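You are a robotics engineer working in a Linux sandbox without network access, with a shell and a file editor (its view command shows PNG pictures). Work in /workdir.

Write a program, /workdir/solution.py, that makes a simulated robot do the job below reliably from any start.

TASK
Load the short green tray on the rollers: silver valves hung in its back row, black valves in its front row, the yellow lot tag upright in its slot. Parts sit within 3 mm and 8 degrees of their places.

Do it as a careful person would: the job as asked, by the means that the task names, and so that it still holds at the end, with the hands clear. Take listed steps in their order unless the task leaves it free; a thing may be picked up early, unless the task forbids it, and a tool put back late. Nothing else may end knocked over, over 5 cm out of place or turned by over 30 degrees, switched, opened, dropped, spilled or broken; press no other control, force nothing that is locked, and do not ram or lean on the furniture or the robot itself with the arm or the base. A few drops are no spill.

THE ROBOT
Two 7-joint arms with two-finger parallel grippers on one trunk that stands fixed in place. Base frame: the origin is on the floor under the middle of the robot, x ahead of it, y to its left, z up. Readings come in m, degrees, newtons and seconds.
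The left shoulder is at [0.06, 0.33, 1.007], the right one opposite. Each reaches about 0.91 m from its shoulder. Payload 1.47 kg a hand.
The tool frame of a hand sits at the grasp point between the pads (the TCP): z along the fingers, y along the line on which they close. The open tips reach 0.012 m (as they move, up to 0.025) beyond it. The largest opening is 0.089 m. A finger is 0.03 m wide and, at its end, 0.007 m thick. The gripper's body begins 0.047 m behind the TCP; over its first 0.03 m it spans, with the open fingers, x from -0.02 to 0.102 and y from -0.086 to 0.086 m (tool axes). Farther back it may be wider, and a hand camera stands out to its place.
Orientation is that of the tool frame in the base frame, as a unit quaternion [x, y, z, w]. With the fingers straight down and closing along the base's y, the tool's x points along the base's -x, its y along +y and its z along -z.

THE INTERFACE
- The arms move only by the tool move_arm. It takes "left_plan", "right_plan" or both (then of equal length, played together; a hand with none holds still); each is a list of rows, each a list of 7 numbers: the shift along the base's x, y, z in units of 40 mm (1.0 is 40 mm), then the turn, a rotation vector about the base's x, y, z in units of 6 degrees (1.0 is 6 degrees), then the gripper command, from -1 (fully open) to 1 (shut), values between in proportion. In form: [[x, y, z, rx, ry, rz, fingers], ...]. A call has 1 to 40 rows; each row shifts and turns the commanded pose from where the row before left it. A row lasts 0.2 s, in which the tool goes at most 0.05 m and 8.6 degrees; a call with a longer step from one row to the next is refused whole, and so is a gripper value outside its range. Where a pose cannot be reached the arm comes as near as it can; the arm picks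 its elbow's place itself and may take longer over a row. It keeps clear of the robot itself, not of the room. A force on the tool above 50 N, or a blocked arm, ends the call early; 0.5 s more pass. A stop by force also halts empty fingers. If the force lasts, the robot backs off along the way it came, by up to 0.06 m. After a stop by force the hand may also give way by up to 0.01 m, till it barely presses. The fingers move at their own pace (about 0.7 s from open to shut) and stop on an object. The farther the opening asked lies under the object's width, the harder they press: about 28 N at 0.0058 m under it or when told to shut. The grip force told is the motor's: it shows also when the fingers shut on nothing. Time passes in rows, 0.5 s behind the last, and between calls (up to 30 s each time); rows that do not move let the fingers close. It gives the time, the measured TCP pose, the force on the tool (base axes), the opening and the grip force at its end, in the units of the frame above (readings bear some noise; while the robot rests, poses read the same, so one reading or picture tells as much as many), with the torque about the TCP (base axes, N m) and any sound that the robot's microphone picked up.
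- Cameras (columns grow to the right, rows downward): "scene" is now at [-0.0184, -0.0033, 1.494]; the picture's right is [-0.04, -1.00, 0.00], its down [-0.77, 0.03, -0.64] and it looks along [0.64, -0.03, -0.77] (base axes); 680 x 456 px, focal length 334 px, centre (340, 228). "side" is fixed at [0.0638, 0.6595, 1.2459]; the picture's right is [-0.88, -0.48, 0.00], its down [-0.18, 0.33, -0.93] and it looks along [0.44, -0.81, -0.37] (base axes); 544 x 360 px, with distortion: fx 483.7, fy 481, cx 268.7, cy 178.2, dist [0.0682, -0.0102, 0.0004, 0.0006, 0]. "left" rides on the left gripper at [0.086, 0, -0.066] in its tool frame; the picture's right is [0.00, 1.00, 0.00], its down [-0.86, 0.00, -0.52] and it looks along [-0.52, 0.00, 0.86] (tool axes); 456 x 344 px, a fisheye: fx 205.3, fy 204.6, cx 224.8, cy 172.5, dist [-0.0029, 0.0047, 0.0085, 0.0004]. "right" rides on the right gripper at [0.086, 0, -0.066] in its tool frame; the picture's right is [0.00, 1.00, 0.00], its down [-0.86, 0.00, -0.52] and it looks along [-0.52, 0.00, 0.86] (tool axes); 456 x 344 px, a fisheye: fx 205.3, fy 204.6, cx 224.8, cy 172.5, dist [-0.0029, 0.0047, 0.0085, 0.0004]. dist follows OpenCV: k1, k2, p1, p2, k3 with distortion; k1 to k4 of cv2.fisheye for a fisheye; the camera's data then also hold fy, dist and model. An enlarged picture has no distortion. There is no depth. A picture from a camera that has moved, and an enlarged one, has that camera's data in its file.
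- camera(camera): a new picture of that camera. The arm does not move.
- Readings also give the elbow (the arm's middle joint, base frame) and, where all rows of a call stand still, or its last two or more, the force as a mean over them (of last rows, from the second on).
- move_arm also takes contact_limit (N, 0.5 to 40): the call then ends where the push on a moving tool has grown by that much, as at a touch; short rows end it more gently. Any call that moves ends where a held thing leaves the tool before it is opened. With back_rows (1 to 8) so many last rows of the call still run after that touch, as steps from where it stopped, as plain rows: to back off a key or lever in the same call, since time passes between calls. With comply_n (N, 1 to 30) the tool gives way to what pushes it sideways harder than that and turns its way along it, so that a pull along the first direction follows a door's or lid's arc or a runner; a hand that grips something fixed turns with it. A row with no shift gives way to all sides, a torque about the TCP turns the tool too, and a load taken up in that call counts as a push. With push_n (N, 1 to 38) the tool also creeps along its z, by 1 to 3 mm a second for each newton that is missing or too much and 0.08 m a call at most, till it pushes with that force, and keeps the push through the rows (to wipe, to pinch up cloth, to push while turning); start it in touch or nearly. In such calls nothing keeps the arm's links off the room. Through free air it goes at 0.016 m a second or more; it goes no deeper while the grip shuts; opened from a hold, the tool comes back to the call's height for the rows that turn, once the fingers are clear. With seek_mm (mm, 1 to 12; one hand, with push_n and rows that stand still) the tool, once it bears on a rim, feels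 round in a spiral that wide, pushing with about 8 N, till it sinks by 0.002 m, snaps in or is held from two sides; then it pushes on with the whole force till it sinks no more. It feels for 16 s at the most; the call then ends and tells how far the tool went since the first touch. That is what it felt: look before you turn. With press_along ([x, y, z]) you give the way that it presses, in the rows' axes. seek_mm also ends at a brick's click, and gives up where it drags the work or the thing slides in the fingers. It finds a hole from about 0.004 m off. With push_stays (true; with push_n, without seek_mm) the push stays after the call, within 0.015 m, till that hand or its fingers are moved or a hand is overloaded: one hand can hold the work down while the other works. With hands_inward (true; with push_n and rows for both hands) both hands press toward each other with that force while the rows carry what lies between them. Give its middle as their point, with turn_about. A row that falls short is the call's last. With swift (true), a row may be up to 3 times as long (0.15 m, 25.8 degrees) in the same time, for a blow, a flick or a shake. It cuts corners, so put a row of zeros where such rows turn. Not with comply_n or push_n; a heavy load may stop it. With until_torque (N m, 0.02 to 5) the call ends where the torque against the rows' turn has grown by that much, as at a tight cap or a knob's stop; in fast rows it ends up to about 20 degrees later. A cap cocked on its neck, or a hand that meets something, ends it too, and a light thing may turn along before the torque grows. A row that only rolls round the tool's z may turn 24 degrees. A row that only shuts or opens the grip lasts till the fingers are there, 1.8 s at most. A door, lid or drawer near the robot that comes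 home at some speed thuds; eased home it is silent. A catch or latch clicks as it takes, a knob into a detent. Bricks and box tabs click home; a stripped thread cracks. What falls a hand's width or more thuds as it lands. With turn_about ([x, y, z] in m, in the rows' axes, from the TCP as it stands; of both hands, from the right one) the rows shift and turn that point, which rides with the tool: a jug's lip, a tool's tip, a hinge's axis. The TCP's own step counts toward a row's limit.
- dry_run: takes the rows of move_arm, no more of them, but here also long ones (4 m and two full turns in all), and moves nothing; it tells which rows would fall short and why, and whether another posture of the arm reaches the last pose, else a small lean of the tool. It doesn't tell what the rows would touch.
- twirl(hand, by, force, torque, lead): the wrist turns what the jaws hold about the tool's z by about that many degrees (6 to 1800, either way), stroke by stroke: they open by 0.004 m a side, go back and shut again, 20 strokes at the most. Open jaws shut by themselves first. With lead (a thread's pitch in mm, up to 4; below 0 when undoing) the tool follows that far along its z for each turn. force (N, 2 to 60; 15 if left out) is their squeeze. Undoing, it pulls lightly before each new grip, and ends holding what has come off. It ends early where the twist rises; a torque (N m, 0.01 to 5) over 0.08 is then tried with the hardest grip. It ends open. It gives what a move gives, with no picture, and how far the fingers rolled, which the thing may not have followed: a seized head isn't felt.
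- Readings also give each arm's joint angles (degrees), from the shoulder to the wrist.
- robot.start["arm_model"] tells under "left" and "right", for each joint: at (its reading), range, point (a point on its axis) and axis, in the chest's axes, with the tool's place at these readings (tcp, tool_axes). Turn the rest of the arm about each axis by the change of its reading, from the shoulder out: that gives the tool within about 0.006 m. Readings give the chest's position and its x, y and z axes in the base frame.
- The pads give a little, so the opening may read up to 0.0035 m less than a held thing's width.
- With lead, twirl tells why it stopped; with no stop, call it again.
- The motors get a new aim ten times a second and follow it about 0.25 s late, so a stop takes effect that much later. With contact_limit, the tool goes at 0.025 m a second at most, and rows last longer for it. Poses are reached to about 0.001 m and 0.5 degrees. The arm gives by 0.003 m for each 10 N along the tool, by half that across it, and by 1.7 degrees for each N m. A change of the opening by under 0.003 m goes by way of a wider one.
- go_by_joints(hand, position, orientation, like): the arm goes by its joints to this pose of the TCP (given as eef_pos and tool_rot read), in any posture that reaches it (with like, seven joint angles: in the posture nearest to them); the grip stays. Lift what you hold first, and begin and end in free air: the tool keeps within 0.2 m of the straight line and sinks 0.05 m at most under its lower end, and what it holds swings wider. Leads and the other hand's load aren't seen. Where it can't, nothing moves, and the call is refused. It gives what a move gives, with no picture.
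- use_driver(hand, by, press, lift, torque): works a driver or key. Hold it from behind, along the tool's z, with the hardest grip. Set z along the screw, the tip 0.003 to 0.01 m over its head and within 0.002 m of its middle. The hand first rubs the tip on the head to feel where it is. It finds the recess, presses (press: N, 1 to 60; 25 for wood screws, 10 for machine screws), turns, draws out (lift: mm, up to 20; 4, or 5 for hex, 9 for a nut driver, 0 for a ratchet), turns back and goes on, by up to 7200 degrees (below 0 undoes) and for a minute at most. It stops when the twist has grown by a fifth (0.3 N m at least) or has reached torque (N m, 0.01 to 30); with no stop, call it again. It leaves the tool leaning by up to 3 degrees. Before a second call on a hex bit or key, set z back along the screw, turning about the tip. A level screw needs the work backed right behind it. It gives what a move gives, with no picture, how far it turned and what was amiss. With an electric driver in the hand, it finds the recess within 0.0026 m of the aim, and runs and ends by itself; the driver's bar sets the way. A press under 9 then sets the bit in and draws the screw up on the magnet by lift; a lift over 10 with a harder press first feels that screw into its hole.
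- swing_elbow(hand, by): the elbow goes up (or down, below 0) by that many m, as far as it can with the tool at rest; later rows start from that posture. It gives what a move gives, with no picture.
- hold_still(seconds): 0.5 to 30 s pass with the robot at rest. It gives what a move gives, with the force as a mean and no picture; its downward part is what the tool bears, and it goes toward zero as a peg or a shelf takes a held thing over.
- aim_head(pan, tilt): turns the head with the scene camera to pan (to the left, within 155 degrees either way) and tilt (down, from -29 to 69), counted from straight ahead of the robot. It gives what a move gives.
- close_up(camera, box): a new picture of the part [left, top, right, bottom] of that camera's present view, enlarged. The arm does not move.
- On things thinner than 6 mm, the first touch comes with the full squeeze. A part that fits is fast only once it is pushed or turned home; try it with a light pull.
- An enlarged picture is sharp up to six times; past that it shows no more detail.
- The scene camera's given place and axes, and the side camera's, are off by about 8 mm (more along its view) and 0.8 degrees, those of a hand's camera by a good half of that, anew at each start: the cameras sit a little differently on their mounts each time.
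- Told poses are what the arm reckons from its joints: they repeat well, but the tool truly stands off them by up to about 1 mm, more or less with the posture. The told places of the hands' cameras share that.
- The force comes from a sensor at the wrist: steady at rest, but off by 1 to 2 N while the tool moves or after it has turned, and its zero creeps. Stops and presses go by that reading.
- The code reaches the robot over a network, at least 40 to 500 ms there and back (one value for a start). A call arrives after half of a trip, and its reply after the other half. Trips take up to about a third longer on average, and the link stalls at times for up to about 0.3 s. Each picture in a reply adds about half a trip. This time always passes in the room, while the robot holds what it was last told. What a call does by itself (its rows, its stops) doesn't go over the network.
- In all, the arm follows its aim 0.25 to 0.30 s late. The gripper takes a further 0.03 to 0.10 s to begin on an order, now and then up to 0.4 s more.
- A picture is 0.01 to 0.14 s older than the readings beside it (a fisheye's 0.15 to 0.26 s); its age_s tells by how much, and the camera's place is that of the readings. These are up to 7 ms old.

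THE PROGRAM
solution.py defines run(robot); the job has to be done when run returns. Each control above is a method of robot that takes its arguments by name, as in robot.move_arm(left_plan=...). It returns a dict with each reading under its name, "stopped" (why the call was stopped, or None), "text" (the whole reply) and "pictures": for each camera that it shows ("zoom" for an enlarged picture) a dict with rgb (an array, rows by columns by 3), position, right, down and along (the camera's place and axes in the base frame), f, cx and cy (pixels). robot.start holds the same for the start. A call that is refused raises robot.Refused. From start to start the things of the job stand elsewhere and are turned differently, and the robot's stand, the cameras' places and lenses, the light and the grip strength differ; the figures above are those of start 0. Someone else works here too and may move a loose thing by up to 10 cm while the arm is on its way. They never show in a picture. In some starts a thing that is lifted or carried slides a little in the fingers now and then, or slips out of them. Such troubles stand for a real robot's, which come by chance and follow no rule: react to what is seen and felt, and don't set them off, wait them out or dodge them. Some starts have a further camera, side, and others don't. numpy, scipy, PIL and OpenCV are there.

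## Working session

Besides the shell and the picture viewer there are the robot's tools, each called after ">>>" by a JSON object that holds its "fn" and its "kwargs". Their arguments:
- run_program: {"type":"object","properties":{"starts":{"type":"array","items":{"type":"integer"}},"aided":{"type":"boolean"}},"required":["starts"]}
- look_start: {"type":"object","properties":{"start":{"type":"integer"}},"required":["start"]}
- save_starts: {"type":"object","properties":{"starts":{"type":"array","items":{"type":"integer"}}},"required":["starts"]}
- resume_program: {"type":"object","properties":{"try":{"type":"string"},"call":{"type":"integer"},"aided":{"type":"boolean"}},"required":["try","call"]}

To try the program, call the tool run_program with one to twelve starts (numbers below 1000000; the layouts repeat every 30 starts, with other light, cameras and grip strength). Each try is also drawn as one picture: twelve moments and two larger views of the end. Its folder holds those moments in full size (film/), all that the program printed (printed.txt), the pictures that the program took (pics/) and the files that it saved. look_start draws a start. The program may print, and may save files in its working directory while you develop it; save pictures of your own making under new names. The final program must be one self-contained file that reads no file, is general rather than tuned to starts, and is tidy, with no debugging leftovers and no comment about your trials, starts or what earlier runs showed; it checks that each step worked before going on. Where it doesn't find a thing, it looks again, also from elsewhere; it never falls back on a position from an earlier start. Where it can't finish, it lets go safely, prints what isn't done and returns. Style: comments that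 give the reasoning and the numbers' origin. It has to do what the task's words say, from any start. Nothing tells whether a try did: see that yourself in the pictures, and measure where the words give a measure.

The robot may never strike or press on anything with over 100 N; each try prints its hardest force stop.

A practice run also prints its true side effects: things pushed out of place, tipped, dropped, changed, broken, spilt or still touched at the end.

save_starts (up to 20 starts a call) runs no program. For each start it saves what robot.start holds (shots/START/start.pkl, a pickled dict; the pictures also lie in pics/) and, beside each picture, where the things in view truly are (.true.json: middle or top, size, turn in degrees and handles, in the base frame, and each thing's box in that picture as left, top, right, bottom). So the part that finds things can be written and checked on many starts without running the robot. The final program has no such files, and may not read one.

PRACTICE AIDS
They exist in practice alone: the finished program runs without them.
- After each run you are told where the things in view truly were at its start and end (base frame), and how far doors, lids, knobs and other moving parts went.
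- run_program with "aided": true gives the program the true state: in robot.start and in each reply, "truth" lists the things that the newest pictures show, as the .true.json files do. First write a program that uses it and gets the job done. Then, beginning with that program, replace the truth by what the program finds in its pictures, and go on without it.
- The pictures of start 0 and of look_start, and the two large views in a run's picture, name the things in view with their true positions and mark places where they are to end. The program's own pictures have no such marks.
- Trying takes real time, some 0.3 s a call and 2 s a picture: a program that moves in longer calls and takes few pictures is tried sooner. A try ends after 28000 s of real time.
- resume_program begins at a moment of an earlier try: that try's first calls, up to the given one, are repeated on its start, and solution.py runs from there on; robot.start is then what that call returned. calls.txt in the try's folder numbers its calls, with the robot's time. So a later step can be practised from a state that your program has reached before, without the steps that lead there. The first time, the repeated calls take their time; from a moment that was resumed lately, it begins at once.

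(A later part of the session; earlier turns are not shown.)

>>> {"fn": "run_program", "kwargs": {"starts": [24,25,26,27,28,29,1102,2215,3347,4463,5578,6691]}}

```text
start 24: the program ran to its end; ended at 441 s after 274 calls; force stops 0; side effects: none; picture: runs/018_start24/film.png
truly, at the start (base frame, m): silver inlet valve middle [0.282, 0.377, 0.834], turned -180.0 degrees; black exhaust valve middle [0.282, 0.325, 0.834], turned -180.0 degrees; black exhaust valve middle [0.282, 0.273, 0.834], turned -180.0 degrees; silver inlet valve middle [0.282, 0.221, 0.834], turned -180.0 degrees; silver inlet valve middle [0.347, 0.299, 0.834], turned -180.0 degrees; black exhaust valve middle [0.347, 0.247, 0.834], turned -180.0 degrees; black exhaust valve middle [0.282, -0.199, 0.834], turned -180.0 degrees; silver inlet valve middle [0.282, -0.251, 0.834], turned -180.0 degrees; silver inlet valve middle [0.282, -0.303, 0.834], turned -180.0 degrees; black exhaust valve middle [0.347, -0.225, 0.834], turned -180.0 degrees; black exhaust valve middle [0.347, -0.277, 0.834], turned -180.0 degrees; silver inlet valve middle [0.347, -0.329, 0.834], turned -180.0 degrees; yellow lot tag middle [0.4, -0.275, 0.822], turned -90.0 degrees; short green tray middle [0.338, 0.013, 0.835], turned -90.0 degrees; leaflet middle [0.602, 0.013, 0.989], turned -90.0 degrees; red reject valve middle [0.347, 0.351, 0.834], turned -180.0 degrees
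truly, at the end (base frame, m): silver inlet valve middle [0.388, 0.049, 0.837], turned 126.0 degrees; black exhaust valve middle [0.272, 0.026, 0.835], turned 125.0 degrees; black exhaust valve middle [0.272, 0.073, 0.835], turned 149.0 degrees; silver inlet valve middle [0.388, 0.143, 0.837], turned 151.0 degrees; silver inlet valve middle [0.389, 0.096, 0.837], turned 141.0 degrees; black exhaust valve middle [0.272, 0.12, 0.835], turned 146.0 degrees; black exhaust valve middle [0.272, -0.115, 0.835], turned -164.0 degrees; silver inlet valve middle [0.388, -0.092, 0.837], turned -145.0 degrees; silver inlet valve middle [0.388, -0.045, 0.837], turned -146.0 degrees; black exhaust valve middle [0.272, -0.068, 0.835], turned -146.0 degrees; black exhaust valve middle [0.272, -0.021, 0.835], turned -146.0 degrees; silver inlet valve middle [0.389, 0.003, 0.837], turned -123.0 degrees; yellow lot tag middle [0.428, 0.015, 0.902], turned -90.0 degrees; red reject valve middle [0.347, 0.35, 0.834], turned -180.0 degrees; red reject valve middle [0.282, -0.357, 0.834], turned -180.0 degrees; valve carrier middle [0.33, -0.277, 0.798], turned -90.0 degrees
truly, parts that move: eighth track roller turns from 0 (shut) to 360 (open) degrees: -0 at the start, -7.6 to 5.2 on the way, 4.6 at the end; ninth track roller turns from 0 (shut) to 360 (open) degrees: -0 at the start, -7.5 to -0 on the way, -7.5 at the end; seventh track roller turns from 0 (shut) to 360 (open) degrees: -0 at the start, -7.5 to 4.6 on the way, 4.6 at the end; sixth track roller turns from 0 (shut) to 360 (open) degrees: -0 at the start, -7.5 to 1.1 on the way, 1.1 at the end; fifth track roller turns from 0 (shut) to 360 (open) degrees: -0 at the start, -6.4 to -0 on the way, -6.4 at the end; fourth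 track roller turns from 0 (shut) to 360 (open) degrees: -0 at the start, -6.7 to -0 on the way, -6.7 at the end; third track roller turns from 0 (shut) to 360 (open) degrees: -0 at the start, -6.7 to -0 on the way, -6.7 at the end; eleventh track roller turns from 0 (shut) to 360 (open) degrees: -0 at the start, -4.3 to -0 on the way, -4.3 at the end
Trying again, as the lot tag left the fingers.
The tray is loaded.

start 25: the program ran to its end; ended at 404 s after 267 calls; force stops 0; side effects: none; picture: runs/018_start25/film.png
truly, at the start (base frame, m): silver inlet valve middle [0.382, 0.327, 0.834], turned -180.0 degrees; black exhaust valve middle [0.382, 0.275, 0.834], turned -180.0 degrees; black exhaust valve middle [0.382, 0.223, 0.834], turned -180.0 degrees; silver inlet valve middle [0.382, 0.171, 0.834], turned -180.0 degrees; silver inlet valve middle [0.447, 0.249, 0.834], turned -180.0 degrees; black exhaust valve middle [0.447, 0.197, 0.834], turned -180.0 degrees; black exhaust valve middle [0.382, -0.249, 0.834], turned -180.0 degrees; silver inlet valve middle [0.382, -0.301, 0.834], turned -180.0 degrees; silver inlet valve middle [0.382, -0.353, 0.834], turned -180.0 degrees; black exhaust valve middle [0.447, -0.275, 0.834], turned -180.0 degrees; black exhaust valve middle [0.447, -0.327, 0.834], turned -180.0 degrees; silver inlet valve middle [0.447, -0.379, 0.834], turned -180.0 degrees; yellow lot tag middle [0.5, -0.325, 0.822], turned -90.0 degrees; short green tray middle [0.438, -0.037, 0.835], turned -90.0 degrees; red reject valve middle [0.447, 0.301, 0.834], turned -180.0 degrees; leaflet middle [0.702, -0.037, 0.989], turned -90.0 degrees
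truly, at the end (base frame, m): silver inlet valve middle [0.488, 0.001, 0.837], turned 125.0 degrees; black exhaust valve middle [0.372, -0.022, 0.835], turned 146.0 degrees; black exhaust valve middle [0.372, 0.025, 0.835], turned 142.0 degrees; silver inlet valve middle [0.488, 0.095, 0.837], turned 155.0 degrees; silver inlet valve middle [0.488, 0.048, 0.837], turned 151.0 degrees; black exhaust valve middle [0.372, 0.072, 0.835], turned 146.0 degrees; black exhaust valve middle [0.372, -0.164, 0.835], turned -150.0 degrees; silver inlet valve middle [0.488, -0.14, 0.837], turned -120.0 degrees; silver inlet valve middle [0.488, -0.093, 0.837], turned -123.0 degrees; black exhaust valve middle [0.372, -0.116, 0.835], turned -142.0 degrees; black exhaust valve middle [0.372, -0.07, 0.835], turned -121.0 degrees; silver inlet valve middle [0.488, -0.046, 0.837], turned -124.0 degrees; yellow lot tag middle [0.528, -0.033, 0.902], turned -90.0 degrees; red reject valve middle [0.382, -0.408, 0.834], turned -180.0 degrees; red reject valve middle [0.447, 0.3, 0.834], turned -180.0 degrees; valve carrier middle [0.43, -0.328, 0.798], turned -90.0 degrees
truly, parts that move: eighth track roller turns from 0 (shut) to 360 (open) degrees: -0 at the start, -3 to 10.6 on the way, 10.6 at the end; ninth track roller turns from 0 (shut) to 360 (open) degrees: -0 at the start, -3 to 4.3 on the way, -3 at the end; seventh track roller turns from 0 (shut) to 360 (open) degrees: -0 at the start, -3 to 10.6 on the way, 10.6 at the end; sixth track roller turns from 0 (shut) to 360 (open) degrees: -0 at the start, -3 to 10.6 on the way, 10.6 at the end; fifth track roller turns from 0 (shut) to 360 (open) degrees: -0 at the start, -10.7 to -0 on the way, -10.7 at the end; fourth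 track roller turns from 0 (shut) to 360 (open) degrees: -0 at the start, -10.7 to -0 on the way, -10.6 at the end; third track roller turns from 0 (shut) to 360 (open) degrees: -0 at the start, -10.7 to -0 on the way, -10.7 at the end; eleventh track roller turns from 0 (shut) to 360 (open) degrees: -0 at the start, -4.4 to -0 on the way, -4.4 at the end
The tray is loaded.

start 26: the program ran to its end; ended at 470 s after 264 calls; force stops 0; side effects: none; picture: runs/018_start26/film.png
truly, at the start (base frame, m): silver inlet valve middle [0.332, 0.277, 0.834], turned -180.0 degrees; black exhaust valve middle [0.332, 0.225, 0.834], turned -180.0 degrees; black exhaust valve middle [0.332, 0.173, 0.834], turned -180.0 degrees; silver inlet valve middle [0.332, 0.121, 0.834], turned -180.0 degrees; silver inlet valve middle [0.397, 0.199, 0.834], turned -180.0 degrees; black exhaust valve middle [0.397, 0.147, 0.834], turned -180.0 degrees; black exhaust valve middle [0.332, -0.299, 0.834], turned -180.0 degrees; silver inlet valve middle [0.332, -0.351, 0.834], turned -180.0 degrees; silver inlet valve middle [0.332, -0.403, 0.834], turned -180.0 degrees; black exhaust valve middle [0.397, -0.325, 0.834], turned -180.0 degrees; black exhaust valve middle [0.397, -0.377, 0.834], turned -180.0 degrees; silver inlet valve middle [0.397, -0.429, 0.834], turned -180.0 degrees; yellow lot tag middle [0.45, -0.375, 0.822], turned -90.0 degrees; short green tray middle [0.388, -0.087, 0.835], turned -90.0 degrees; red reject valve middle [0.397, 0.251, 0.834], turned -180.0 degrees; leaflet middle [0.652, -0.087, 0.989], turned -90.0 degrees
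truly, at the end (base frame, m): silver inlet valve middle [0.438, -0.049, 0.837], turned 153.0 degrees; black exhaust valve middle [0.322, -0.073, 0.835], turned 138.0 degrees; black exhaust valve middle [0.322, -0.025, 0.835], turned 166.0 degrees; silver inlet valve middle [0.438, 0.045, 0.837], turned 169.0 degrees; silver inlet valve middle [0.438, -0.002, 0.837], turned 145.0 degrees; black exhaust valve middle [0.322, 0.021, 0.835], turned 163.0 degrees; black exhaust valve middle [0.322, -0.212, 0.835], turned -141.0 degrees; silver inlet valve middle [0.438, -0.19, 0.837], turned -124.0 degrees; silver inlet valve middle [0.438, -0.143, 0.837], turned -121.0 degrees; black exhaust valve middle [0.322, -0.166, 0.835], turned -124.0 degrees; black exhaust valve middle [0.322, -0.119, 0.835], turned -128.0 degrees; silver inlet valve middle [0.438, -0.095, 0.837], turned -115.0 degrees; yellow lot tag middle [0.478, -0.084, 0.902], turned -90.0 degrees; red reject valve middle [0.332, -0.458, 0.834], turned -180.0 degrees; red reject valve middle [0.397, 0.25, 0.834], turned -180.0 degrees; valve carrier middle [0.38, -0.378, 0.798], turned -90.0 degrees
truly, parts that move: eighth track roller turns from 0 (shut) to 360 (open) degrees: -0 at the start, -6.1 to 10.6 on the way, 10.6 at the end; ninth track roller turns from 0 (shut) to 360 (open) degrees: -0 at the start, -6.1 to 10.4 on the way, 10.4 at the end; tenth track roller turns from 0 (shut) to 360 (open) degrees: -0 at the start, -5.1 to -0 on the way, -4.7 at the end; seventh track roller turns from 0 (shut) to 360 (open) degrees: -0 at the start, -6 to 10.6 on the way, 10.6 at the end; sixth track roller turns from 0 (shut) to 360 (open) degrees: -0 at the start, -6 to 10.6 on the way, 10.6 at the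 end; fifth track roller turns from 0 (shut) to 360 (open) degrees: -0 at the start, -9.5 to -0 on the way, -9.5 at the end; fourth track roller turns from 0 (shut) to 360 (open) degrees: -0 at the start, -9.9 to -0 on the way, -9.9 at the end; third track roller turns from 0 (shut) to 360 (open) degrees: -0 at the start, -9.9 to -0 on the way, -9.9 at the end
The tray is loaded.

start 27: the program ran to its end; ended at 418 s after 264 calls; force stops 0; side effects: none; picture: runs/018_start27/film.png
truly, at the start (base frame, m): silver inlet valve middle [0.382, 0.277, 0.834], turned -180.0 degrees; black exhaust valve middle [0.382, 0.225, 0.834], turned -180.0 degrees; black exhaust valve middle [0.382, 0.173, 0.834], turned -180.0 degrees; silver inlet valve middle [0.382, 0.121, 0.834], turned -180.0 degrees; silver inlet valve middle [0.447, 0.199, 0.834], turned -180.0 degrees; black exhaust valve middle [0.447, 0.147, 0.834], turned -180.0 degrees; black exhaust valve middle [0.382, -0.299, 0.834], turned -180.0 degrees; silver inlet valve middle [0.382, -0.351, 0.834], turned -180.0 degrees; silver inlet valve middle [0.382, -0.403, 0.834], turned -180.0 degrees; black exhaust valve middle [0.447, -0.325, 0.834], turned -180.0 degrees; black exhaust valve middle [0.447, -0.377, 0.834], turned -180.0 degrees; silver inlet valve middle [0.447, -0.429, 0.834], turned -180.0 degrees; yellow lot tag middle [0.5, -0.375, 0.822], turned -90.0 degrees; red reject valve middle [0.382, -0.455, 0.834], turned -180.0 degrees; red reject valve middle [0.447, 0.251, 0.834], turned -180.0 degrees; short green tray middle [0.437, -0.087, 0.835], turned -90.0 degrees
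truly, at the end (base frame, m): silver inlet valve middle [0.488, -0.052, 0.837], turned 146.0 degrees; black exhaust valve middle [0.372, -0.076, 0.835], turned 143.0 degrees; black exhaust valve middle [0.372, -0.029, 0.835], turned 150.0 degrees; silver inlet valve middle [0.488, 0.042, 0.837], turned 169.0 degrees; silver inlet valve middle [0.488, -0.006, 0.837], turned 143.0 degrees; black exhaust valve middle [0.372, 0.018, 0.835], turned 153.0 degrees; black exhaust valve middle [0.372, -0.217, 0.835], turned -134.0 degrees; silver inlet valve middle [0.488, -0.193, 0.837], turned -124.0 degrees; silver inlet valve middle [0.488, -0.146, 0.837], turned -122.0 degrees; black exhaust valve middle [0.372, -0.17, 0.835], turned -124.0 degrees; black exhaust valve middle [0.372, -0.122, 0.835], turned -124.0 degrees; silver inlet valve middle [0.488, -0.099, 0.837], turned -119.0 degrees; yellow lot tag middle [0.528, -0.088, 0.902], turned -90.0 degrees; red reject valve middle [0.382, -0.457, 0.834], turned -180.0 degrees; red reject valve middle [0.447, 0.248, 0.834], turned -180.0 degrees; valve carrier middle [0.43, -0.377, 0.798], turned -90.0 degrees
truly, parts that move: eighth track roller turns from 0 (shut) to 360 (open) degrees: -0 at the start, -10.7 to -0 on the way, -2.2 at the end; ninth track roller turns from 0 (shut) to 360 (open) degrees: -0 at the start, -10.7 to -0 on the way, -2.2 at the end; seventh track roller turns from 0 (shut) to 360 (open) degrees: -0 at the start, -10.7 to -0 on the way, -1.1 at the end; sixth track roller turns from 0 (shut) to 360 (open) degrees: -0 at the start, -10.7 to -0 on the way, -2.2 at the end; fifth track roller turns from 0 (shut) to 360 (open) degrees: -0 at the start, -3.9 to -0 on the way, -3.9 at the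 end; fourth track roller turns from 0 (shut) to 360 (open) degrees: -0 at the start, -6.2 to -0 on the way, -6.2 at the end; third track roller turns from 0 (shut) to 360 (open) degrees: -0 at the start, -6 to -0 on the way, -6 at the end; eleventh track roller turns from 0 (shut) to 360 (open) degrees: -0 at the start, -8.9 to -0 on the way, -8.9 at the end
The tray is loaded.

start 28: the program ran to its end; ended at 425 s after 264 calls; force stops 0; side effects: none; picture: runs/018_start28/film.png
truly, at the start (base frame, m): silver inlet valve middle [0.432, 0.277, 0.834], turned -180.0 degrees; black exhaust valve middle [0.432, 0.225, 0.834], turned -180.0 degrees; black exhaust valve middle [0.432, 0.173, 0.834], turned -180.0 degrees; silver inlet valve middle [0.432, 0.121, 0.834], turned -180.0 degrees; silver inlet valve middle [0.497, 0.199, 0.834], turned -180.0 degrees; black exhaust valve middle [0.497, 0.147, 0.834], turned -180.0 degrees; black exhaust valve middle [0.432, -0.299, 0.834], turned -180.0 degrees; silver inlet valve middle [0.432, -0.351, 0.834], turned -180.0 degrees; silver inlet valve middle [0.432, -0.403, 0.834], turned -180.0 degrees; black exhaust valve middle [0.497, -0.325, 0.834], turned -180.0 degrees; black exhaust valve middle [0.497, -0.377, 0.834], turned -180.0 degrees; silver inlet valve middle [0.497, -0.429, 0.834], turned -180.0 degrees; yellow lot tag middle [0.55, -0.375, 0.822], turned -90.0 degrees; short green tray middle [0.487, -0.087, 0.835], turned -90.0 degrees; red reject valve middle [0.497, 0.251, 0.834], turned -180.0 degrees; valve carrier middle [0.48, 0.201, 0.798], turned -90.0 degrees
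truly, at the end (base frame, m): silver inlet valve middle [0.538, -0.05, 0.837], turned 143.0 degrees; black exhaust valve middle [0.422, -0.073, 0.835], turned 147.0 degrees; black exhaust valve middle [0.422, -0.025, 0.835], turned 145.0 degrees; silver inlet valve middle [0.538, 0.045, 0.837], turned 164.0 degrees; silver inlet valve middle [0.538, -0.003, 0.837], turned 147.0 degrees; black exhaust valve middle [0.422, 0.021, 0.835], turned 147.0 degrees; black exhaust valve middle [0.422, -0.213, 0.835], turned -139.0 degrees; silver inlet valve middle [0.538, -0.19, 0.837], turned -124.0 degrees; silver inlet valve middle [0.538, -0.143, 0.837], turned -130.0 degrees; black exhaust valve middle [0.422, -0.166, 0.835], turned -123.0 degrees; black exhaust valve middle [0.422, -0.119, 0.835], turned -123.0 degrees; silver inlet valve middle [0.538, -0.096, 0.837], turned -124.0 degrees; yellow lot tag middle [0.578, -0.084, 0.902], turned -90.0 degrees; red reject valve middle [0.432, -0.455, 0.834], turned -180.0 degrees; red reject valve middle [0.497, 0.249, 0.834], turned -180.0 degrees; valve carrier middle [0.48, -0.375, 0.798], turned -90.0 degrees
truly, parts that move: eighth track roller turns from 0 (shut) to 360 (open) degrees: -0 at the start, -0.5 to 10.7 on the way, 10.7 at the end; ninth track roller turns from 0 (shut) to 360 (open) degrees: -0 at the start, -0.1 to 10.7 on the way, 10.7 at the end; seventh track roller turns from 0 (shut) to 360 (open) degrees: -0 at the start, -0.5 to 10.7 on the way, 10.7 at the end; sixth track roller turns from 0 (shut) to 360 (open) degrees: -0 at the start, -0.5 to 10.7 on the way, 10.7 at the end; fourth track roller turns from 0 (shut) to 360 (open) degrees: -0 at the start, -0.8 to -0 on the way, -0.8 at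 the end; third track roller turns from 0 (shut) to 360 (open) degrees: -0 at the start, -0.8 to -0 on the way, -0.8 at the end; eleventh track roller turns from 0 (shut) to 360 (open) degrees: -0 at the start, -4.9 to 0.3 on the way, -4.9 at the end; twelfth track roller turns from 0 (shut) to 360 (open) degrees: -0 at the start, -0.8 to 0.1 on the way, -0.8 at the end
The tray is loaded.

start 29: the program ran to its end; ended at 428 s after 268 calls; force stops 0; side effects: none; picture: runs/018_start29/film.png
truly, at the start (base frame, m): silver inlet valve middle [0.432, 0.327, 0.834], turned -180.0 degrees; black exhaust valve middle [0.432, 0.275, 0.834], turned -180.0 degrees; black exhaust valve middle [0.432, 0.223, 0.834], turned -180.0 degrees; silver inlet valve middle [0.432, 0.171, 0.834], turned -180.0 degrees; silver inlet valve middle [0.497, 0.249, 0.834], turned -180.0 degrees; black exhaust valve middle [0.497, 0.197, 0.834], turned -180.0 degrees; black exhaust valve middle [0.432, -0.249, 0.834], turned -180.0 degrees; silver inlet valve middle [0.432, -0.301, 0.834], turned -180.0 degrees; silver inlet valve middle [0.432, -0.353, 0.834], turned -180.0 degrees; black exhaust valve middle [0.497, -0.275, 0.834], turned -180.0 degrees; black exhaust valve middle [0.497, -0.327, 0.834], turned -180.0 degrees; silver inlet valve middle [0.497, -0.379, 0.834], turned -180.0 degrees; yellow lot tag middle [0.55, -0.325, 0.822], turned -90.0 degrees; short green tray middle [0.487, -0.037, 0.835], turned -90.0 degrees; red reject valve middle [0.497, 0.301, 0.834], turned -180.0 degrees; valve carrier middle [0.48, 0.251, 0.798], turned -90.0 degrees
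truly, at the end (base frame, m): silver inlet valve middle [0.538, 0.001, 0.837], turned 123.0 degrees; black exhaust valve middle [0.422, -0.023, 0.835], turned 145.0 degrees; black exhaust valve middle [0.422, 0.024, 0.835], turned 146.0 degrees; silver inlet valve middle [0.538, 0.094, 0.837], turned 147.0 degrees; silver inlet valve middle [0.539, 0.047, 0.837], turned 150.0 degrees; black exhaust valve middle [0.422, 0.07, 0.835], turned 146.0 degrees; black exhaust valve middle [0.422, -0.166, 0.835], turned -152.0 degrees; silver inlet valve middle [0.539, -0.141, 0.837], turned -133.0 degrees; silver inlet valve middle [0.538, -0.093, 0.837], turned -122.0 degrees; black exhaust valve middle [0.422, -0.117, 0.835], turned -147.0 degrees; black exhaust valve middle [0.422, -0.071, 0.835], turned -116.0 degrees; silver inlet valve middle [0.538, -0.046, 0.837], turned -124.0 degrees; yellow lot tag middle [0.578, -0.034, 0.902], turned -90.0 degrees; red reject valve middle [0.432, -0.407, 0.834], turned -180.0 degrees; red reject valve middle [0.497, 0.3, 0.834], turned -180.0 degrees; valve carrier middle [0.48, -0.327, 0.798], turned -90.0 degrees
truly, parts that move: eighth track roller turns from 0 (shut) to 360 (open) degrees: -0 at the start, -10.4 to 9.8 on the way, 9.4 at the end; ninth track roller turns from 0 (shut) to 360 (open) degrees: -0 at the start, -10.4 to 2.7 on the way, -10.4 at the end; seventh track roller turns from 0 (shut) to 360 (open) degrees: -0 at the start, -10.4 to 9.4 on the way, 9.4 at the end; sixth track roller turns from 0 (shut) to 360 (open) degrees: -0 at the start, -10.4 to 8 on the way, 8 at the end; fourth track roller turns from 0 (shut) to 360 (open) degrees: -0 at the start, -6.4 to -0 on the way, -6.3 at the end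; third track roller turns from 0 (shut) to 360 (open) degrees: -0 at the start, -6.3 to -0 on the way, -6.3 at the end; eleventh track roller turns from 0 (shut) to 360 (open) degrees: -0 at the start, -5.7 to -0 on the way, -4.8 at the end; twelfth track roller turns from 0 (shut) to 360 (open) degrees: -0 at the start, -5.4 to -0 on the way, -4.8 at the end
The tray is loaded.

start 1102: the program ran to its end; ended at 399 s after 264 calls; force stops 0; side effects: none; picture: runs/018_start1102/film.png
truly, at the start (base frame, m): silver inlet valve middle [0.332, 0.327, 0.834], turned -180.0 degrees; black exhaust valve middle [0.332, 0.275, 0.834], turned -180.0 degrees; black exhaust valve middle [0.332, 0.223, 0.834], turned -180.0 degrees; silver inlet valve middle [0.332, 0.171, 0.834], turned -180.0 degrees; silver inlet valve middle [0.397, 0.249, 0.834], turned -180.0 degrees; black exhaust valve middle [0.397, 0.197, 0.834], turned -180.0 degrees; black exhaust valve middle [0.332, -0.249, 0.834], turned -180.0 degrees; silver inlet valve middle [0.332, -0.301, 0.834], turned -180.0 degrees; silver inlet valve middle [0.332, -0.353, 0.834], turned -180.0 degrees; black exhaust valve middle [0.397, -0.275, 0.834], turned -180.0 degrees; black exhaust valve middle [0.397, -0.327, 0.834], turned -180.0 degrees; silver inlet valve middle [0.397, -0.379, 0.834], turned -180.0 degrees; yellow lot tag middle [0.45, -0.325, 0.822], turned -90.0 degrees; red reject valve middle [0.332, -0.405, 0.834], turned -180.0 degrees; valve carrier middle [0.38, -0.325, 0.798], turned -90.0 degrees; short green tray middle [0.387, -0.037, 0.835], turned -90.0 degrees
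truly, at the end (base frame, m): silver inlet valve middle [0.438, -0.001, 0.837], turned 127.0 degrees; black exhaust valve middle [0.321, -0.024, 0.835], turned 151.0 degrees; black exhaust valve middle [0.322, 0.023, 0.835], turned 142.0 degrees; silver inlet valve middle [0.438, 0.094, 0.837], turned 171.0 degrees; silver inlet valve middle [0.438, 0.047, 0.837], turned 150.0 degrees; black exhaust valve middle [0.321, 0.069, 0.835], turned 142.0 degrees; black exhaust valve middle [0.321, -0.165, 0.835], turned -147.0 degrees; silver inlet valve middle [0.438, -0.142, 0.837], turned -136.0 degrees; silver inlet valve middle [0.438, -0.095, 0.837], turned -123.0 degrees; black exhaust valve middle [0.322, -0.117, 0.835], turned -145.0 degrees; black exhaust valve middle [0.322, -0.071, 0.835], turned -122.0 degrees; silver inlet valve middle [0.438, -0.048, 0.837], turned -123.0 degrees; yellow lot tag middle [0.477, -0.037, 0.902], turned -90.0 degrees; red reject valve middle [0.332, -0.407, 0.834], turned -180.0 degrees; red reject valve middle [0.397, 0.298, 0.834], turned -180.0 degrees; valve carrier middle [0.38, -0.328, 0.798], turned -90.0 degrees
truly, parts that move: eighth track roller turns from 0 (shut) to 360 (open) degrees: -0 at the start, -10.7 to 5.8 on the way, 4.6 at the end; ninth track roller turns from 0 (shut) to 360 (open) degrees: -0 at the start, -10.7 to 1.6 on the way, -10.7 at the end; seventh track roller turns from 0 (shut) to 360 (open) degrees: -0 at the start, -10.7 to 5.8 on the way, 4.6 at the end; sixth track roller turns from 0 (shut) to 360 (open) degrees: -0 at the start, -10.7 to 5.9 on the way, 5.9 at the end; fifth track roller turns from 0 (shut) to 360 (open) degrees: -0 at the start, -5.8 to -0 on the way, -5.8 at the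 end; fourth track roller turns from 0 (shut) to 360 (open) degrees: -0 at the start, -8.5 to -0 on the way, -8.5 at the end; third track roller turns from 0 (shut) to 360 (open) degrees: -0 at the start, -8.5 to -0 on the way, -8.5 at the end; eleventh track roller turns from 0 (shut) to 360 (open) degrees: -0 at the start, -10.7 to -0 on the way, -10.7 at the end
The tray is loaded.

start 2215: the program ran to its end; ended at 469 s after 265 calls; force stops 0; side effects: none; picture: runs/018_start2215/film.png
truly, at the start (base frame, m): silver inlet valve middle [0.382, 0.327, 0.834], turned -180.0 degrees; black exhaust valve middle [0.382, 0.275, 0.834], turned -180.0 degrees; black exhaust valve middle [0.382, 0.223, 0.834], turned -180.0 degrees; silver inlet valve middle [0.382, 0.171, 0.834], turned -180.0 degrees; silver inlet valve middle [0.447, 0.249, 0.834], turned -180.0 degrees; black exhaust valve middle [0.447, 0.197, 0.834], turned -180.0 degrees; black exhaust valve middle [0.382, -0.249, 0.834], turned -180.0 degrees; silver inlet valve middle [0.382, -0.301, 0.834], turned -180.0 degrees; silver inlet valve middle [0.382, -0.353, 0.834], turned -180.0 degrees; black exhaust valve middle [0.447, -0.275, 0.834], turned -180.0 degrees; black exhaust valve middle [0.447, -0.327, 0.834], turned -180.0 degrees; silver inlet valve middle [0.447, -0.379, 0.834], turned -180.0 degrees; yellow lot tag middle [0.5, -0.325, 0.822], turned -90.0 degrees; short green tray middle [0.438, -0.037, 0.835], turned -90.0 degrees; red reject valve middle [0.447, 0.301, 0.834], turned -180.0 degrees; red reject valve middle [0.382, -0.405, 0.834], turned -180.0 degrees
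truly, at the end (base frame, m): silver inlet valve middle [0.489, 0.001, 0.837], turned 126.0 degrees; black exhaust valve middle [0.372, -0.022, 0.835], turned 146.0 degrees; black exhaust valve middle [0.372, 0.025, 0.835], turned 147.0 degrees; silver inlet valve middle [0.488, 0.095, 0.837], turned 152.0 degrees; silver inlet valve middle [0.488, 0.048, 0.837], turned 153.0 degrees; black exhaust valve middle [0.372, 0.071, 0.835], turned 139.0 degrees; black exhaust valve middle [0.372, -0.164, 0.835], turned -159.0 degrees; silver inlet valve middle [0.488, -0.14, 0.837], turned -134.0 degrees; silver inlet valve middle [0.488, -0.093, 0.837], turned -122.0 degrees; black exhaust valve middle [0.372, -0.116, 0.835], turned -142.0 degrees; black exhaust valve middle [0.372, -0.069, 0.835], turned -117.0 degrees; silver inlet valve middle [0.489, -0.046, 0.837], turned -125.0 degrees; yellow lot tag middle [0.528, -0.034, 0.902], turned -90.0 degrees; red reject valve middle [0.382, -0.407, 0.834], turned -180.0 degrees; red reject valve middle [0.447, 0.299, 0.834], turned -180.0 degrees; valve carrier middle [0.43, -0.327, 0.798], turned -90.0 degrees
truly, parts that move: eighth track roller turns from 0 (shut) to 360 (open) degrees: -0 at the start, -9.6 to 10.7 on the way, 10.5 at the end; ninth track roller turns from 0 (shut) to 360 (open) degrees: -0 at the start, -9.6 to -0 on the way, -9.6 at the end; seventh track roller turns from 0 (shut) to 360 (open) degrees: -0 at the start, -9.6 to 10.5 on the way, 10.5 at the end; sixth track roller turns from 0 (shut) to 360 (open) degrees: -0 at the start, -9.6 to 10.1 on the way, 10.1 at the end; fifth track roller turns from 0 (shut) to 360 (open) degrees: -0 at the start, -3.5 to -0 on the way, -3.5 at the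 end; fourth track roller turns from 0 (shut) to 360 (open) degrees: -0 at the start, -6.3 to -0 on the way, -6.3 at the end; third track roller turns from 0 (shut) to 360 (open) degrees: -0 at the start, -6.3 to -0 on the way, -6.3 at the end; eleventh track roller turns from 0 (shut) to 360 (open) degrees: -0 at the start, -7.1 to -0 on the way, -7.1 at the end
The tray is loaded.

start 3347: the program ran to its end; ended at 470 s after 263 calls; force stops 0; side effects: none; picture: runs/018_start3347/film.png
truly, at the start (base frame, m): silver inlet valve middle [0.432, 0.277, 0.834], turned -180.0 degrees; black exhaust valve middle [0.432, 0.225, 0.834], turned -180.0 degrees; black exhaust valve middle [0.432, 0.173, 0.834], turned -180.0 degrees; silver inlet valve middle [0.432, 0.121, 0.834], turned -180.0 degrees; silver inlet valve middle [0.497, 0.199, 0.834], turned -180.0 degrees; black exhaust valve middle [0.497, 0.147, 0.834], turned -180.0 degrees; black exhaust valve middle [0.432, -0.299, 0.834], turned -180.0 degrees; silver inlet valve middle [0.432, -0.351, 0.834], turned -180.0 degrees; silver inlet valve middle [0.432, -0.403, 0.834], turned -180.0 degrees; black exhaust valve middle [0.497, -0.325, 0.834], turned -180.0 degrees; black exhaust valve middle [0.497, -0.377, 0.834], turned -180.0 degrees; silver inlet valve middle [0.497, -0.429, 0.834], turned -180.0 degrees; yellow lot tag middle [0.55, -0.375, 0.822], turned -90.0 degrees; short green tray middle [0.487, -0.087, 0.835], turned -90.0 degrees; red reject valve middle [0.432, -0.455, 0.834], turned -180.0 degrees; red reject valve middle [0.497, 0.251, 0.834], turned -180.0 degrees
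truly, at the end (base frame, m): silver inlet valve middle [0.538, -0.051, 0.837], turned 142.0 degrees; black exhaust valve middle [0.422, -0.074, 0.835], turned 146.0 degrees; black exhaust valve middle [0.422, -0.027, 0.835], turned 146.0 degrees; silver inlet valve middle [0.538, 0.043, 0.837], turned 166.0 degrees; silver inlet valve middle [0.538, -0.004, 0.837], turned 146.0 degrees; black exhaust valve middle [0.422, 0.02, 0.835], turned 148.0 degrees; black exhaust valve middle [0.422, -0.216, 0.835], turned -136.0 degrees; silver inlet valve middle [0.538, -0.192, 0.837], turned -124.0 degrees; silver inlet valve middle [0.538, -0.145, 0.837], turned -126.0 degrees; black exhaust valve middle [0.422, -0.168, 0.835], turned -125.0 degrees; black exhaust valve middle [0.422, -0.121, 0.835], turned -124.0 degrees; silver inlet valve middle [0.538, -0.098, 0.837], turned -122.0 degrees; yellow lot tag middle [0.578, -0.086, 0.902], turned -90.0 degrees; red reject valve middle [0.432, -0.456, 0.834], turned -180.0 degrees; red reject valve middle [0.497, 0.25, 0.834], turned -180.0 degrees; valve carrier middle [0.48, -0.376, 0.798], turned -90.0 degrees
truly, parts that move: eighth track roller turns from 0 (shut) to 360 (open) degrees: -0 at the start, -10.7 to 6.1 on the way, 3.9 at the end; ninth track roller turns from 0 (shut) to 360 (open) degrees: -0 at the start, -10.7 to 6.1 on the way, 6.1 at the end; seventh track roller turns from 0 (shut) to 360 (open) degrees: -0 at the start, -10.7 to 6.1 on the way, 3.9 at the end; sixth track roller turns from 0 (shut) to 360 (open) degrees: -0 at the start, -10.7 to 6.1 on the way, 6.1 at the end; fifth track roller turns from 0 (shut) to 360 (open) degrees: -0 at the start, -3.7 to -0 on the way, -3.7 at the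 end; fourth track roller turns from 0 (shut) to 360 (open) degrees: -0 at the start, -3.7 to 0.1 on the way, -3.7 at the end; third track roller turns from 0 (shut) to 360 (open) degrees: -0 at the start, -3.7 to -0 on the way, -3.7 at the end; eleventh track roller turns from 0 (shut) to 360 (open) degrees: -0 at the start, -4 to -0 on the way, -3.9 at the end
The tray is loaded.

start 4463: the program ran to its end; ended at 385 s after 267 calls; force stops 0; side effects: none; picture: runs/018_start4463/film.png
truly, at the start (base frame, m): silver inlet valve middle [0.382, 0.377, 0.834], turned -180.0 degrees; black exhaust valve middle [0.382, 0.325, 0.834], turned -180.0 degrees; black exhaust valve middle [0.382, 0.273, 0.834], turned -180.0 degrees; silver inlet valve middle [0.382, 0.221, 0.834], turned -180.0 degrees; silver inlet valve middle [0.447, 0.299, 0.834], turned -180.0 degrees; black exhaust valve middle [0.447, 0.247, 0.834], turned -180.0 degrees; black exhaust valve middle [0.382, -0.199, 0.834], turned -180.0 degrees; silver inlet valve middle [0.382, -0.251, 0.834], turned -180.0 degrees; silver inlet valve middle [0.382, -0.303, 0.834], turned -180.0 degrees; black exhaust valve middle [0.447, -0.225, 0.834], turned -180.0 degrees; black exhaust valve middle [0.447, -0.277, 0.834], turned -180.0 degrees; silver inlet valve middle [0.447, -0.329, 0.834], turned -180.0 degrees; yellow lot tag middle [0.5, -0.275, 0.822], turned -90.0 degrees; short green tray middle [0.438, 0.013, 0.835], turned -90.0 degrees; red reject valve middle [0.447, 0.351, 0.834], turned -180.0 degrees; red reject valve middle [0.382, -0.355, 0.834], turned -180.0 degrees
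truly, at the end (base frame, m): silver inlet valve middle [0.488, 0.051, 0.837], turned 127.0 degrees; black exhaust valve middle [0.372, 0.027, 0.835], turned 124.0 degrees; black exhaust valve middle [0.372, 0.074, 0.835], turned 158.0 degrees; silver inlet valve middle [0.488, 0.145, 0.837], turned 145.0 degrees; silver inlet valve middle [0.488, 0.098, 0.837], turned 136.0 degrees; black exhaust valve middle [0.372, 0.121, 0.835], turned 156.0 degrees; black exhaust valve middle [0.372, -0.114, 0.835], turned -131.0 degrees; silver inlet valve middle [0.488, -0.091, 0.837], turned -151.0 degrees; silver inlet valve middle [0.488, -0.043, 0.837], turned -134.0 degrees; black exhaust valve middle [0.372, -0.066, 0.835], turned -148.0 degrees; black exhaust valve middle [0.372, -0.019, 0.835], turned -144.0 degrees; silver inlet valve middle [0.489, 0.005, 0.837], turned -117.0 degrees; yellow lot tag middle [0.528, 0.015, 0.902], turned -90.0 degrees; red reject valve middle [0.382, -0.358, 0.834], turned -180.0 degrees; red reject valve middle [0.447, 0.35, 0.834], turned -180.0 degrees; valve carrier middle [0.43, -0.278, 0.798], turned -90.0 degrees
truly, parts that move: eighth track roller turns from 0 (shut) to 360 (open) degrees: -0 at the start, -3.9 to 10.7 on the way, 10.3 at the end; ninth track roller turns from 0 (shut) to 360 (open) degrees: -0 at the start, -3.9 to 6.5 on the way, -3.7 at the end; tenth track roller turns from 0 (shut) to 360 (open) degrees: -0 at the start, -4.1 to 0.2 on the way, -4.1 at the end; seventh track roller turns from 0 (shut) to 360 (open) degrees: -0 at the start, -3.8 to 10.3 on the way, 10.3 at the end; sixth track roller turns from 0 (shut) to 360 (open) degrees: -0 at the start, -3.8 to 8.2 on the way, 8.2 at the end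; fifth track roller turns from 0 (shut) to 360 (open) degrees: -0 at the start, -10.8 to -0 on the way, -10.8 at the end; fourth track roller turns from 0 (shut) to 360 (open) degrees: -0 at the start, -10.8 to 0.1 on the way, -10.7 at the end; third track roller turns from 0 (shut) to 360 (open) degrees: -0 at the start, -10.7 to -0 on the way, -10.7 at the end
The tray is loaded.

start 5578: the program ran to its end; ended at 417 s after 264 calls; force stops 0; side effects: none; picture: runs/018_start5578/film.png
truly, at the start (base frame, m): silver inlet valve middle [0.432, 0.277, 0.834], turned -180.0 degrees; black exhaust valve middle [0.432, 0.225, 0.834], turned -180.0 degrees; black exhaust valve middle [0.432, 0.173, 0.834], turned -180.0 degrees; silver inlet valve middle [0.432, 0.121, 0.834], turned -180.0 degrees; silver inlet valve middle [0.497, 0.199, 0.834], turned -180.0 degrees; black exhaust valve middle [0.497, 0.147, 0.834], turned -180.0 degrees; black exhaust valve middle [0.432, -0.299, 0.834], turned -180.0 degrees; silver inlet valve middle [0.432, -0.351, 0.834], turned -180.0 degrees; silver inlet valve middle [0.432, -0.403, 0.834], turned -180.0 degrees; black exhaust valve middle [0.497, -0.325, 0.834], turned -180.0 degrees; black exhaust valve middle [0.497, -0.377, 0.834], turned -180.0 degrees; silver inlet valve middle [0.497, -0.429, 0.834], turned -180.0 degrees; yellow lot tag middle [0.55, -0.375, 0.822], turned -90.0 degrees; red reject valve middle [0.432, -0.455, 0.834], turned -180.0 degrees; short green tray middle [0.487, -0.087, 0.835], turned -90.0 degrees; red reject valve middle [0.497, 0.251, 0.834], turned -180.0 degrees
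truly, at the end (base frame, m): silver inlet valve middle [0.538, -0.049, 0.837], turned 142.0 degrees; black exhaust valve middle [0.422, -0.073, 0.835], turned 146.0 degrees; black exhaust valve middle [0.422, -0.026, 0.835], turned 147.0 degrees; silver inlet valve middle [0.538, 0.045, 0.837], turned 163.0 degrees; silver inlet valve middle [0.539, -0.002, 0.837], turned 147.0 degrees; black exhaust valve middle [0.422, 0.021, 0.835], turned 146.0 degrees; black exhaust valve middle [0.422, -0.214, 0.835], turned -135.0 degrees; silver inlet valve middle [0.538, -0.19, 0.837], turned -124.0 degrees; silver inlet valve middle [0.538, -0.144, 0.837], turned -125.0 degrees; black exhaust valve middle [0.422, -0.167, 0.835], turned -124.0 degrees; black exhaust valve middle [0.422, -0.12, 0.835], turned -124.0 degrees; silver inlet valve middle [0.538, -0.097, 0.837], turned -120.0 degrees; yellow lot tag middle [0.578, -0.084, 0.902], turned -90.0 degrees; red reject valve middle [0.432, -0.455, 0.834], turned -180.0 degrees; red reject valve middle [0.497, 0.249, 0.834], turned -180.0 degrees; valve carrier middle [0.48, -0.376, 0.798], turned -90.0 degrees
truly, parts that move: eighth track roller turns from 0 (shut) to 360 (open) degrees: -0 at the start, -4.9 to 10 on the way, 10 at the end; ninth track roller turns from 0 (shut) to 360 (open) degrees: -0 at the start, -4.9 to 5.6 on the way, 5.6 at the end; seventh track roller turns from 0 (shut) to 360 (open) degrees: -0 at the start, -4.2 to 9.9 on the way, 9.9 at the end; sixth track roller turns from 0 (shut) to 360 (open) degrees: -0 at the start, -2.1 to 5.6 on the way, 5.6 at the end; fourth track roller turns from 0 (shut) to 360 (open) degrees: -0 at the start, -1.2 to -0 on the way, -1.2 at the end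; third track roller turns from 0 (shut) to 360 (open) degrees: -0 at the start, -1.2 to 0.5 on the way, -1.2 at the end; eleventh track roller turns from 0 (shut) to 360 (open) degrees: -0 at the start, -8 to -0 on the way, -8 at the end; twelfth track roller turns from 0 (shut) to 360 (open) degrees: -0 at the start, -8 to -0 on the way, -8 at the end
The tray is loaded.

start 6691: the program ran to its end; ended at 436 s after 264 calls; force stops 0; side effects: none; picture: runs/018_start6691/film.png
truly, at the start (base frame, m): silver inlet valve middle [0.382, 0.227, 0.834], turned -180.0 degrees; black exhaust valve middle [0.382, 0.175, 0.834], turned -180.0 degrees; black exhaust valve middle [0.382, 0.123, 0.834], turned -180.0 degrees; silver inlet valve middle [0.382, 0.071, 0.834], turned -180.0 degrees; silver inlet valve middle [0.447, 0.149, 0.834], turned -180.0 degrees; black exhaust valve middle [0.447, 0.097, 0.834], turned -180.0 degrees; black exhaust valve middle [0.382, -0.349, 0.834], turned -180.0 degrees; silver inlet valve middle [0.382, -0.401, 0.834], turned -180.0 degrees; silver inlet valve middle [0.382, -0.453, 0.834], turned -180.0 degrees; black exhaust valve middle [0.447, -0.375, 0.834], turned -180.0 degrees; black exhaust valve middle [0.447, -0.427, 0.834], turned -180.0 degrees; silver inlet valve middle [0.447, -0.479, 0.834], turned -180.0 degrees; yellow lot tag middle [0.5, -0.425, 0.822], turned -90.0 degrees; red reject valve middle [0.382, -0.505, 0.834], turned -180.0 degrees; short green tray middle [0.438, -0.137, 0.835], turned -90.0 degrees; red reject valve middle [0.447, 0.201, 0.834], turned -180.0 degrees
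truly, at the end (base frame, m): silver inlet valve middle [0.488, -0.099, 0.837], turned 147.0 degrees; black exhaust valve middle [0.372, -0.122, 0.835], turned 152.0 degrees; black exhaust valve middle [0.372, -0.075, 0.835], turned 174.0 degrees; silver inlet valve middle [0.488, -0.005, 0.837], turned 169.0 degrees; silver inlet valve middle [0.488, -0.051, 0.837], turned 151.0 degrees; black exhaust valve middle [0.372, -0.028, 0.835], turned 167.0 degrees; black exhaust valve middle [0.372, -0.264, 0.835], turned -124.0 degrees; silver inlet valve middle [0.489, -0.24, 0.837], turned -129.0 degrees; silver inlet valve middle [0.489, -0.193, 0.837], turned -108.0 degrees; black exhaust valve middle [0.372, -0.216, 0.835], turned -124.0 degrees; black exhaust valve middle [0.372, -0.169, 0.835], turned -122.0 degrees; silver inlet valve middle [0.488, -0.145, 0.837], turned -100.0 degrees; yellow lot tag middle [0.528, -0.133, 0.902], turned -90.0 degrees; red reject valve middle [0.382, -0.507, 0.834], turned -180.0 degrees; red reject valve middle [0.447, 0.2, 0.834], turned -180.0 degrees; valve carrier middle [0.43, -0.427, 0.798], turned -90.0 degrees
truly, parts that move: eighth track roller turns from 0 (shut) to 360 (open) degrees: -0 at the start, -0 to 10.8 on the way, 10.5 at the end; ninth track roller turns from 0 (shut) to 360 (open) degrees: -0 at the start, -0 to 10.8 on the way, 10.2 at the end; seventh track roller turns from 0 (shut) to 360 (open) degrees: -0 at the start, -0 to 10.8 on the way, 10.4 at the end; sixth track roller turns from 0 (shut) to 360 (open) degrees: -0 at the start, -0 to 10.6 on the way, 10 at the end; fourth track roller turns from 0 (shut) to 360 (open) degrees: -0 at the start, -7 to -0 on the way, -7 at the end; third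 track roller turns from 0 (shut) to 360 (open) degrees: -0 at the start, -6.8 to -0 on the way, -6.8 at the end; eleventh track roller turns from 0 (shut) to 360 (open) degrees: -0 at the start, -3.9 to 0.1 on the way, -3.8 at the end; twelfth track roller turns from 0 (shut) to 360 (open) degrees: -0 at the start, -3.8 to -0 on the way, -3.8 at the end
The tray is loaded.
```

```bash
cd /workdir && md5sum solution.py runs/018_start24/solution.py runs/018_start6691/solution.py && cat runs/018_start*/printed.txt | sort | uniq -c && echo "--- leftovers:" && grep -n -i -E "truth|pickle|open\(|debug|trial|start [0-9]|earlier run|todo" solution.py; echo "--- prints:"; grep -n "print(" solution.py; awk 'length>120' solution.py | wc -l
```

```text
273db8f011f5e81d6e51db5bab5f72cf  solution.py
273db8f011f5e81d6e51db5bab5f72cf  runs/018_start24/solution.py
273db8f011f5e81d6e51db5bab5f72cf  runs/018_start6691/solution.py
     12 The tray is loaded.
      1 Trying again, as the lot tag left the fingers.
--- leftovers:
--- prints:
1018:        print(f"Trying again, as {trouble}.")
1050:            print(f"Giving up, as {trouble}.")
1052:    print(f"Not in place: {', '.join(missing)}." if missing else "The tray is loaded.")
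0
```

View /workdir/runs/018_start24/film.png

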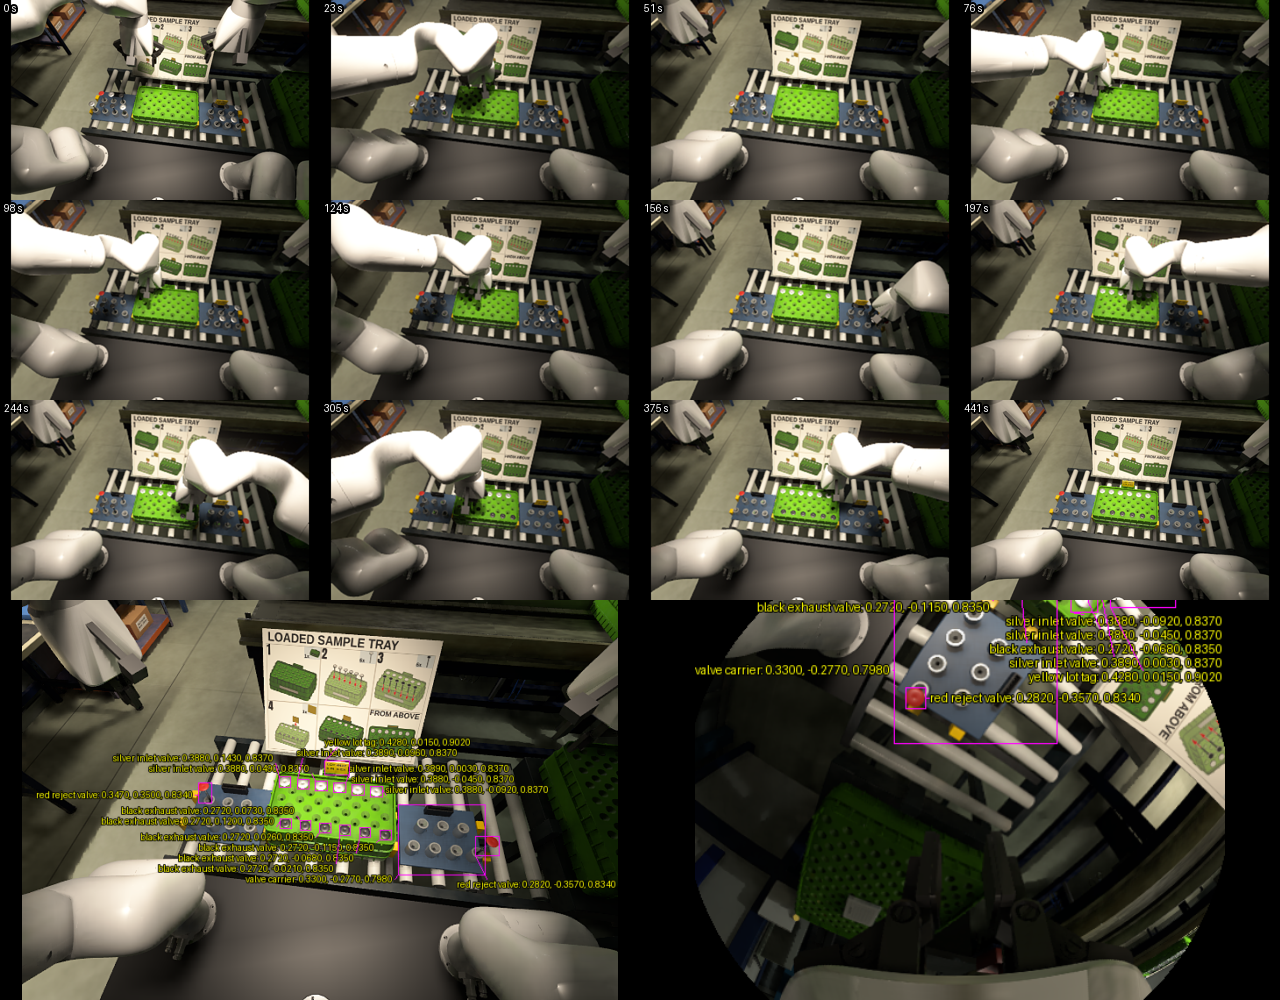

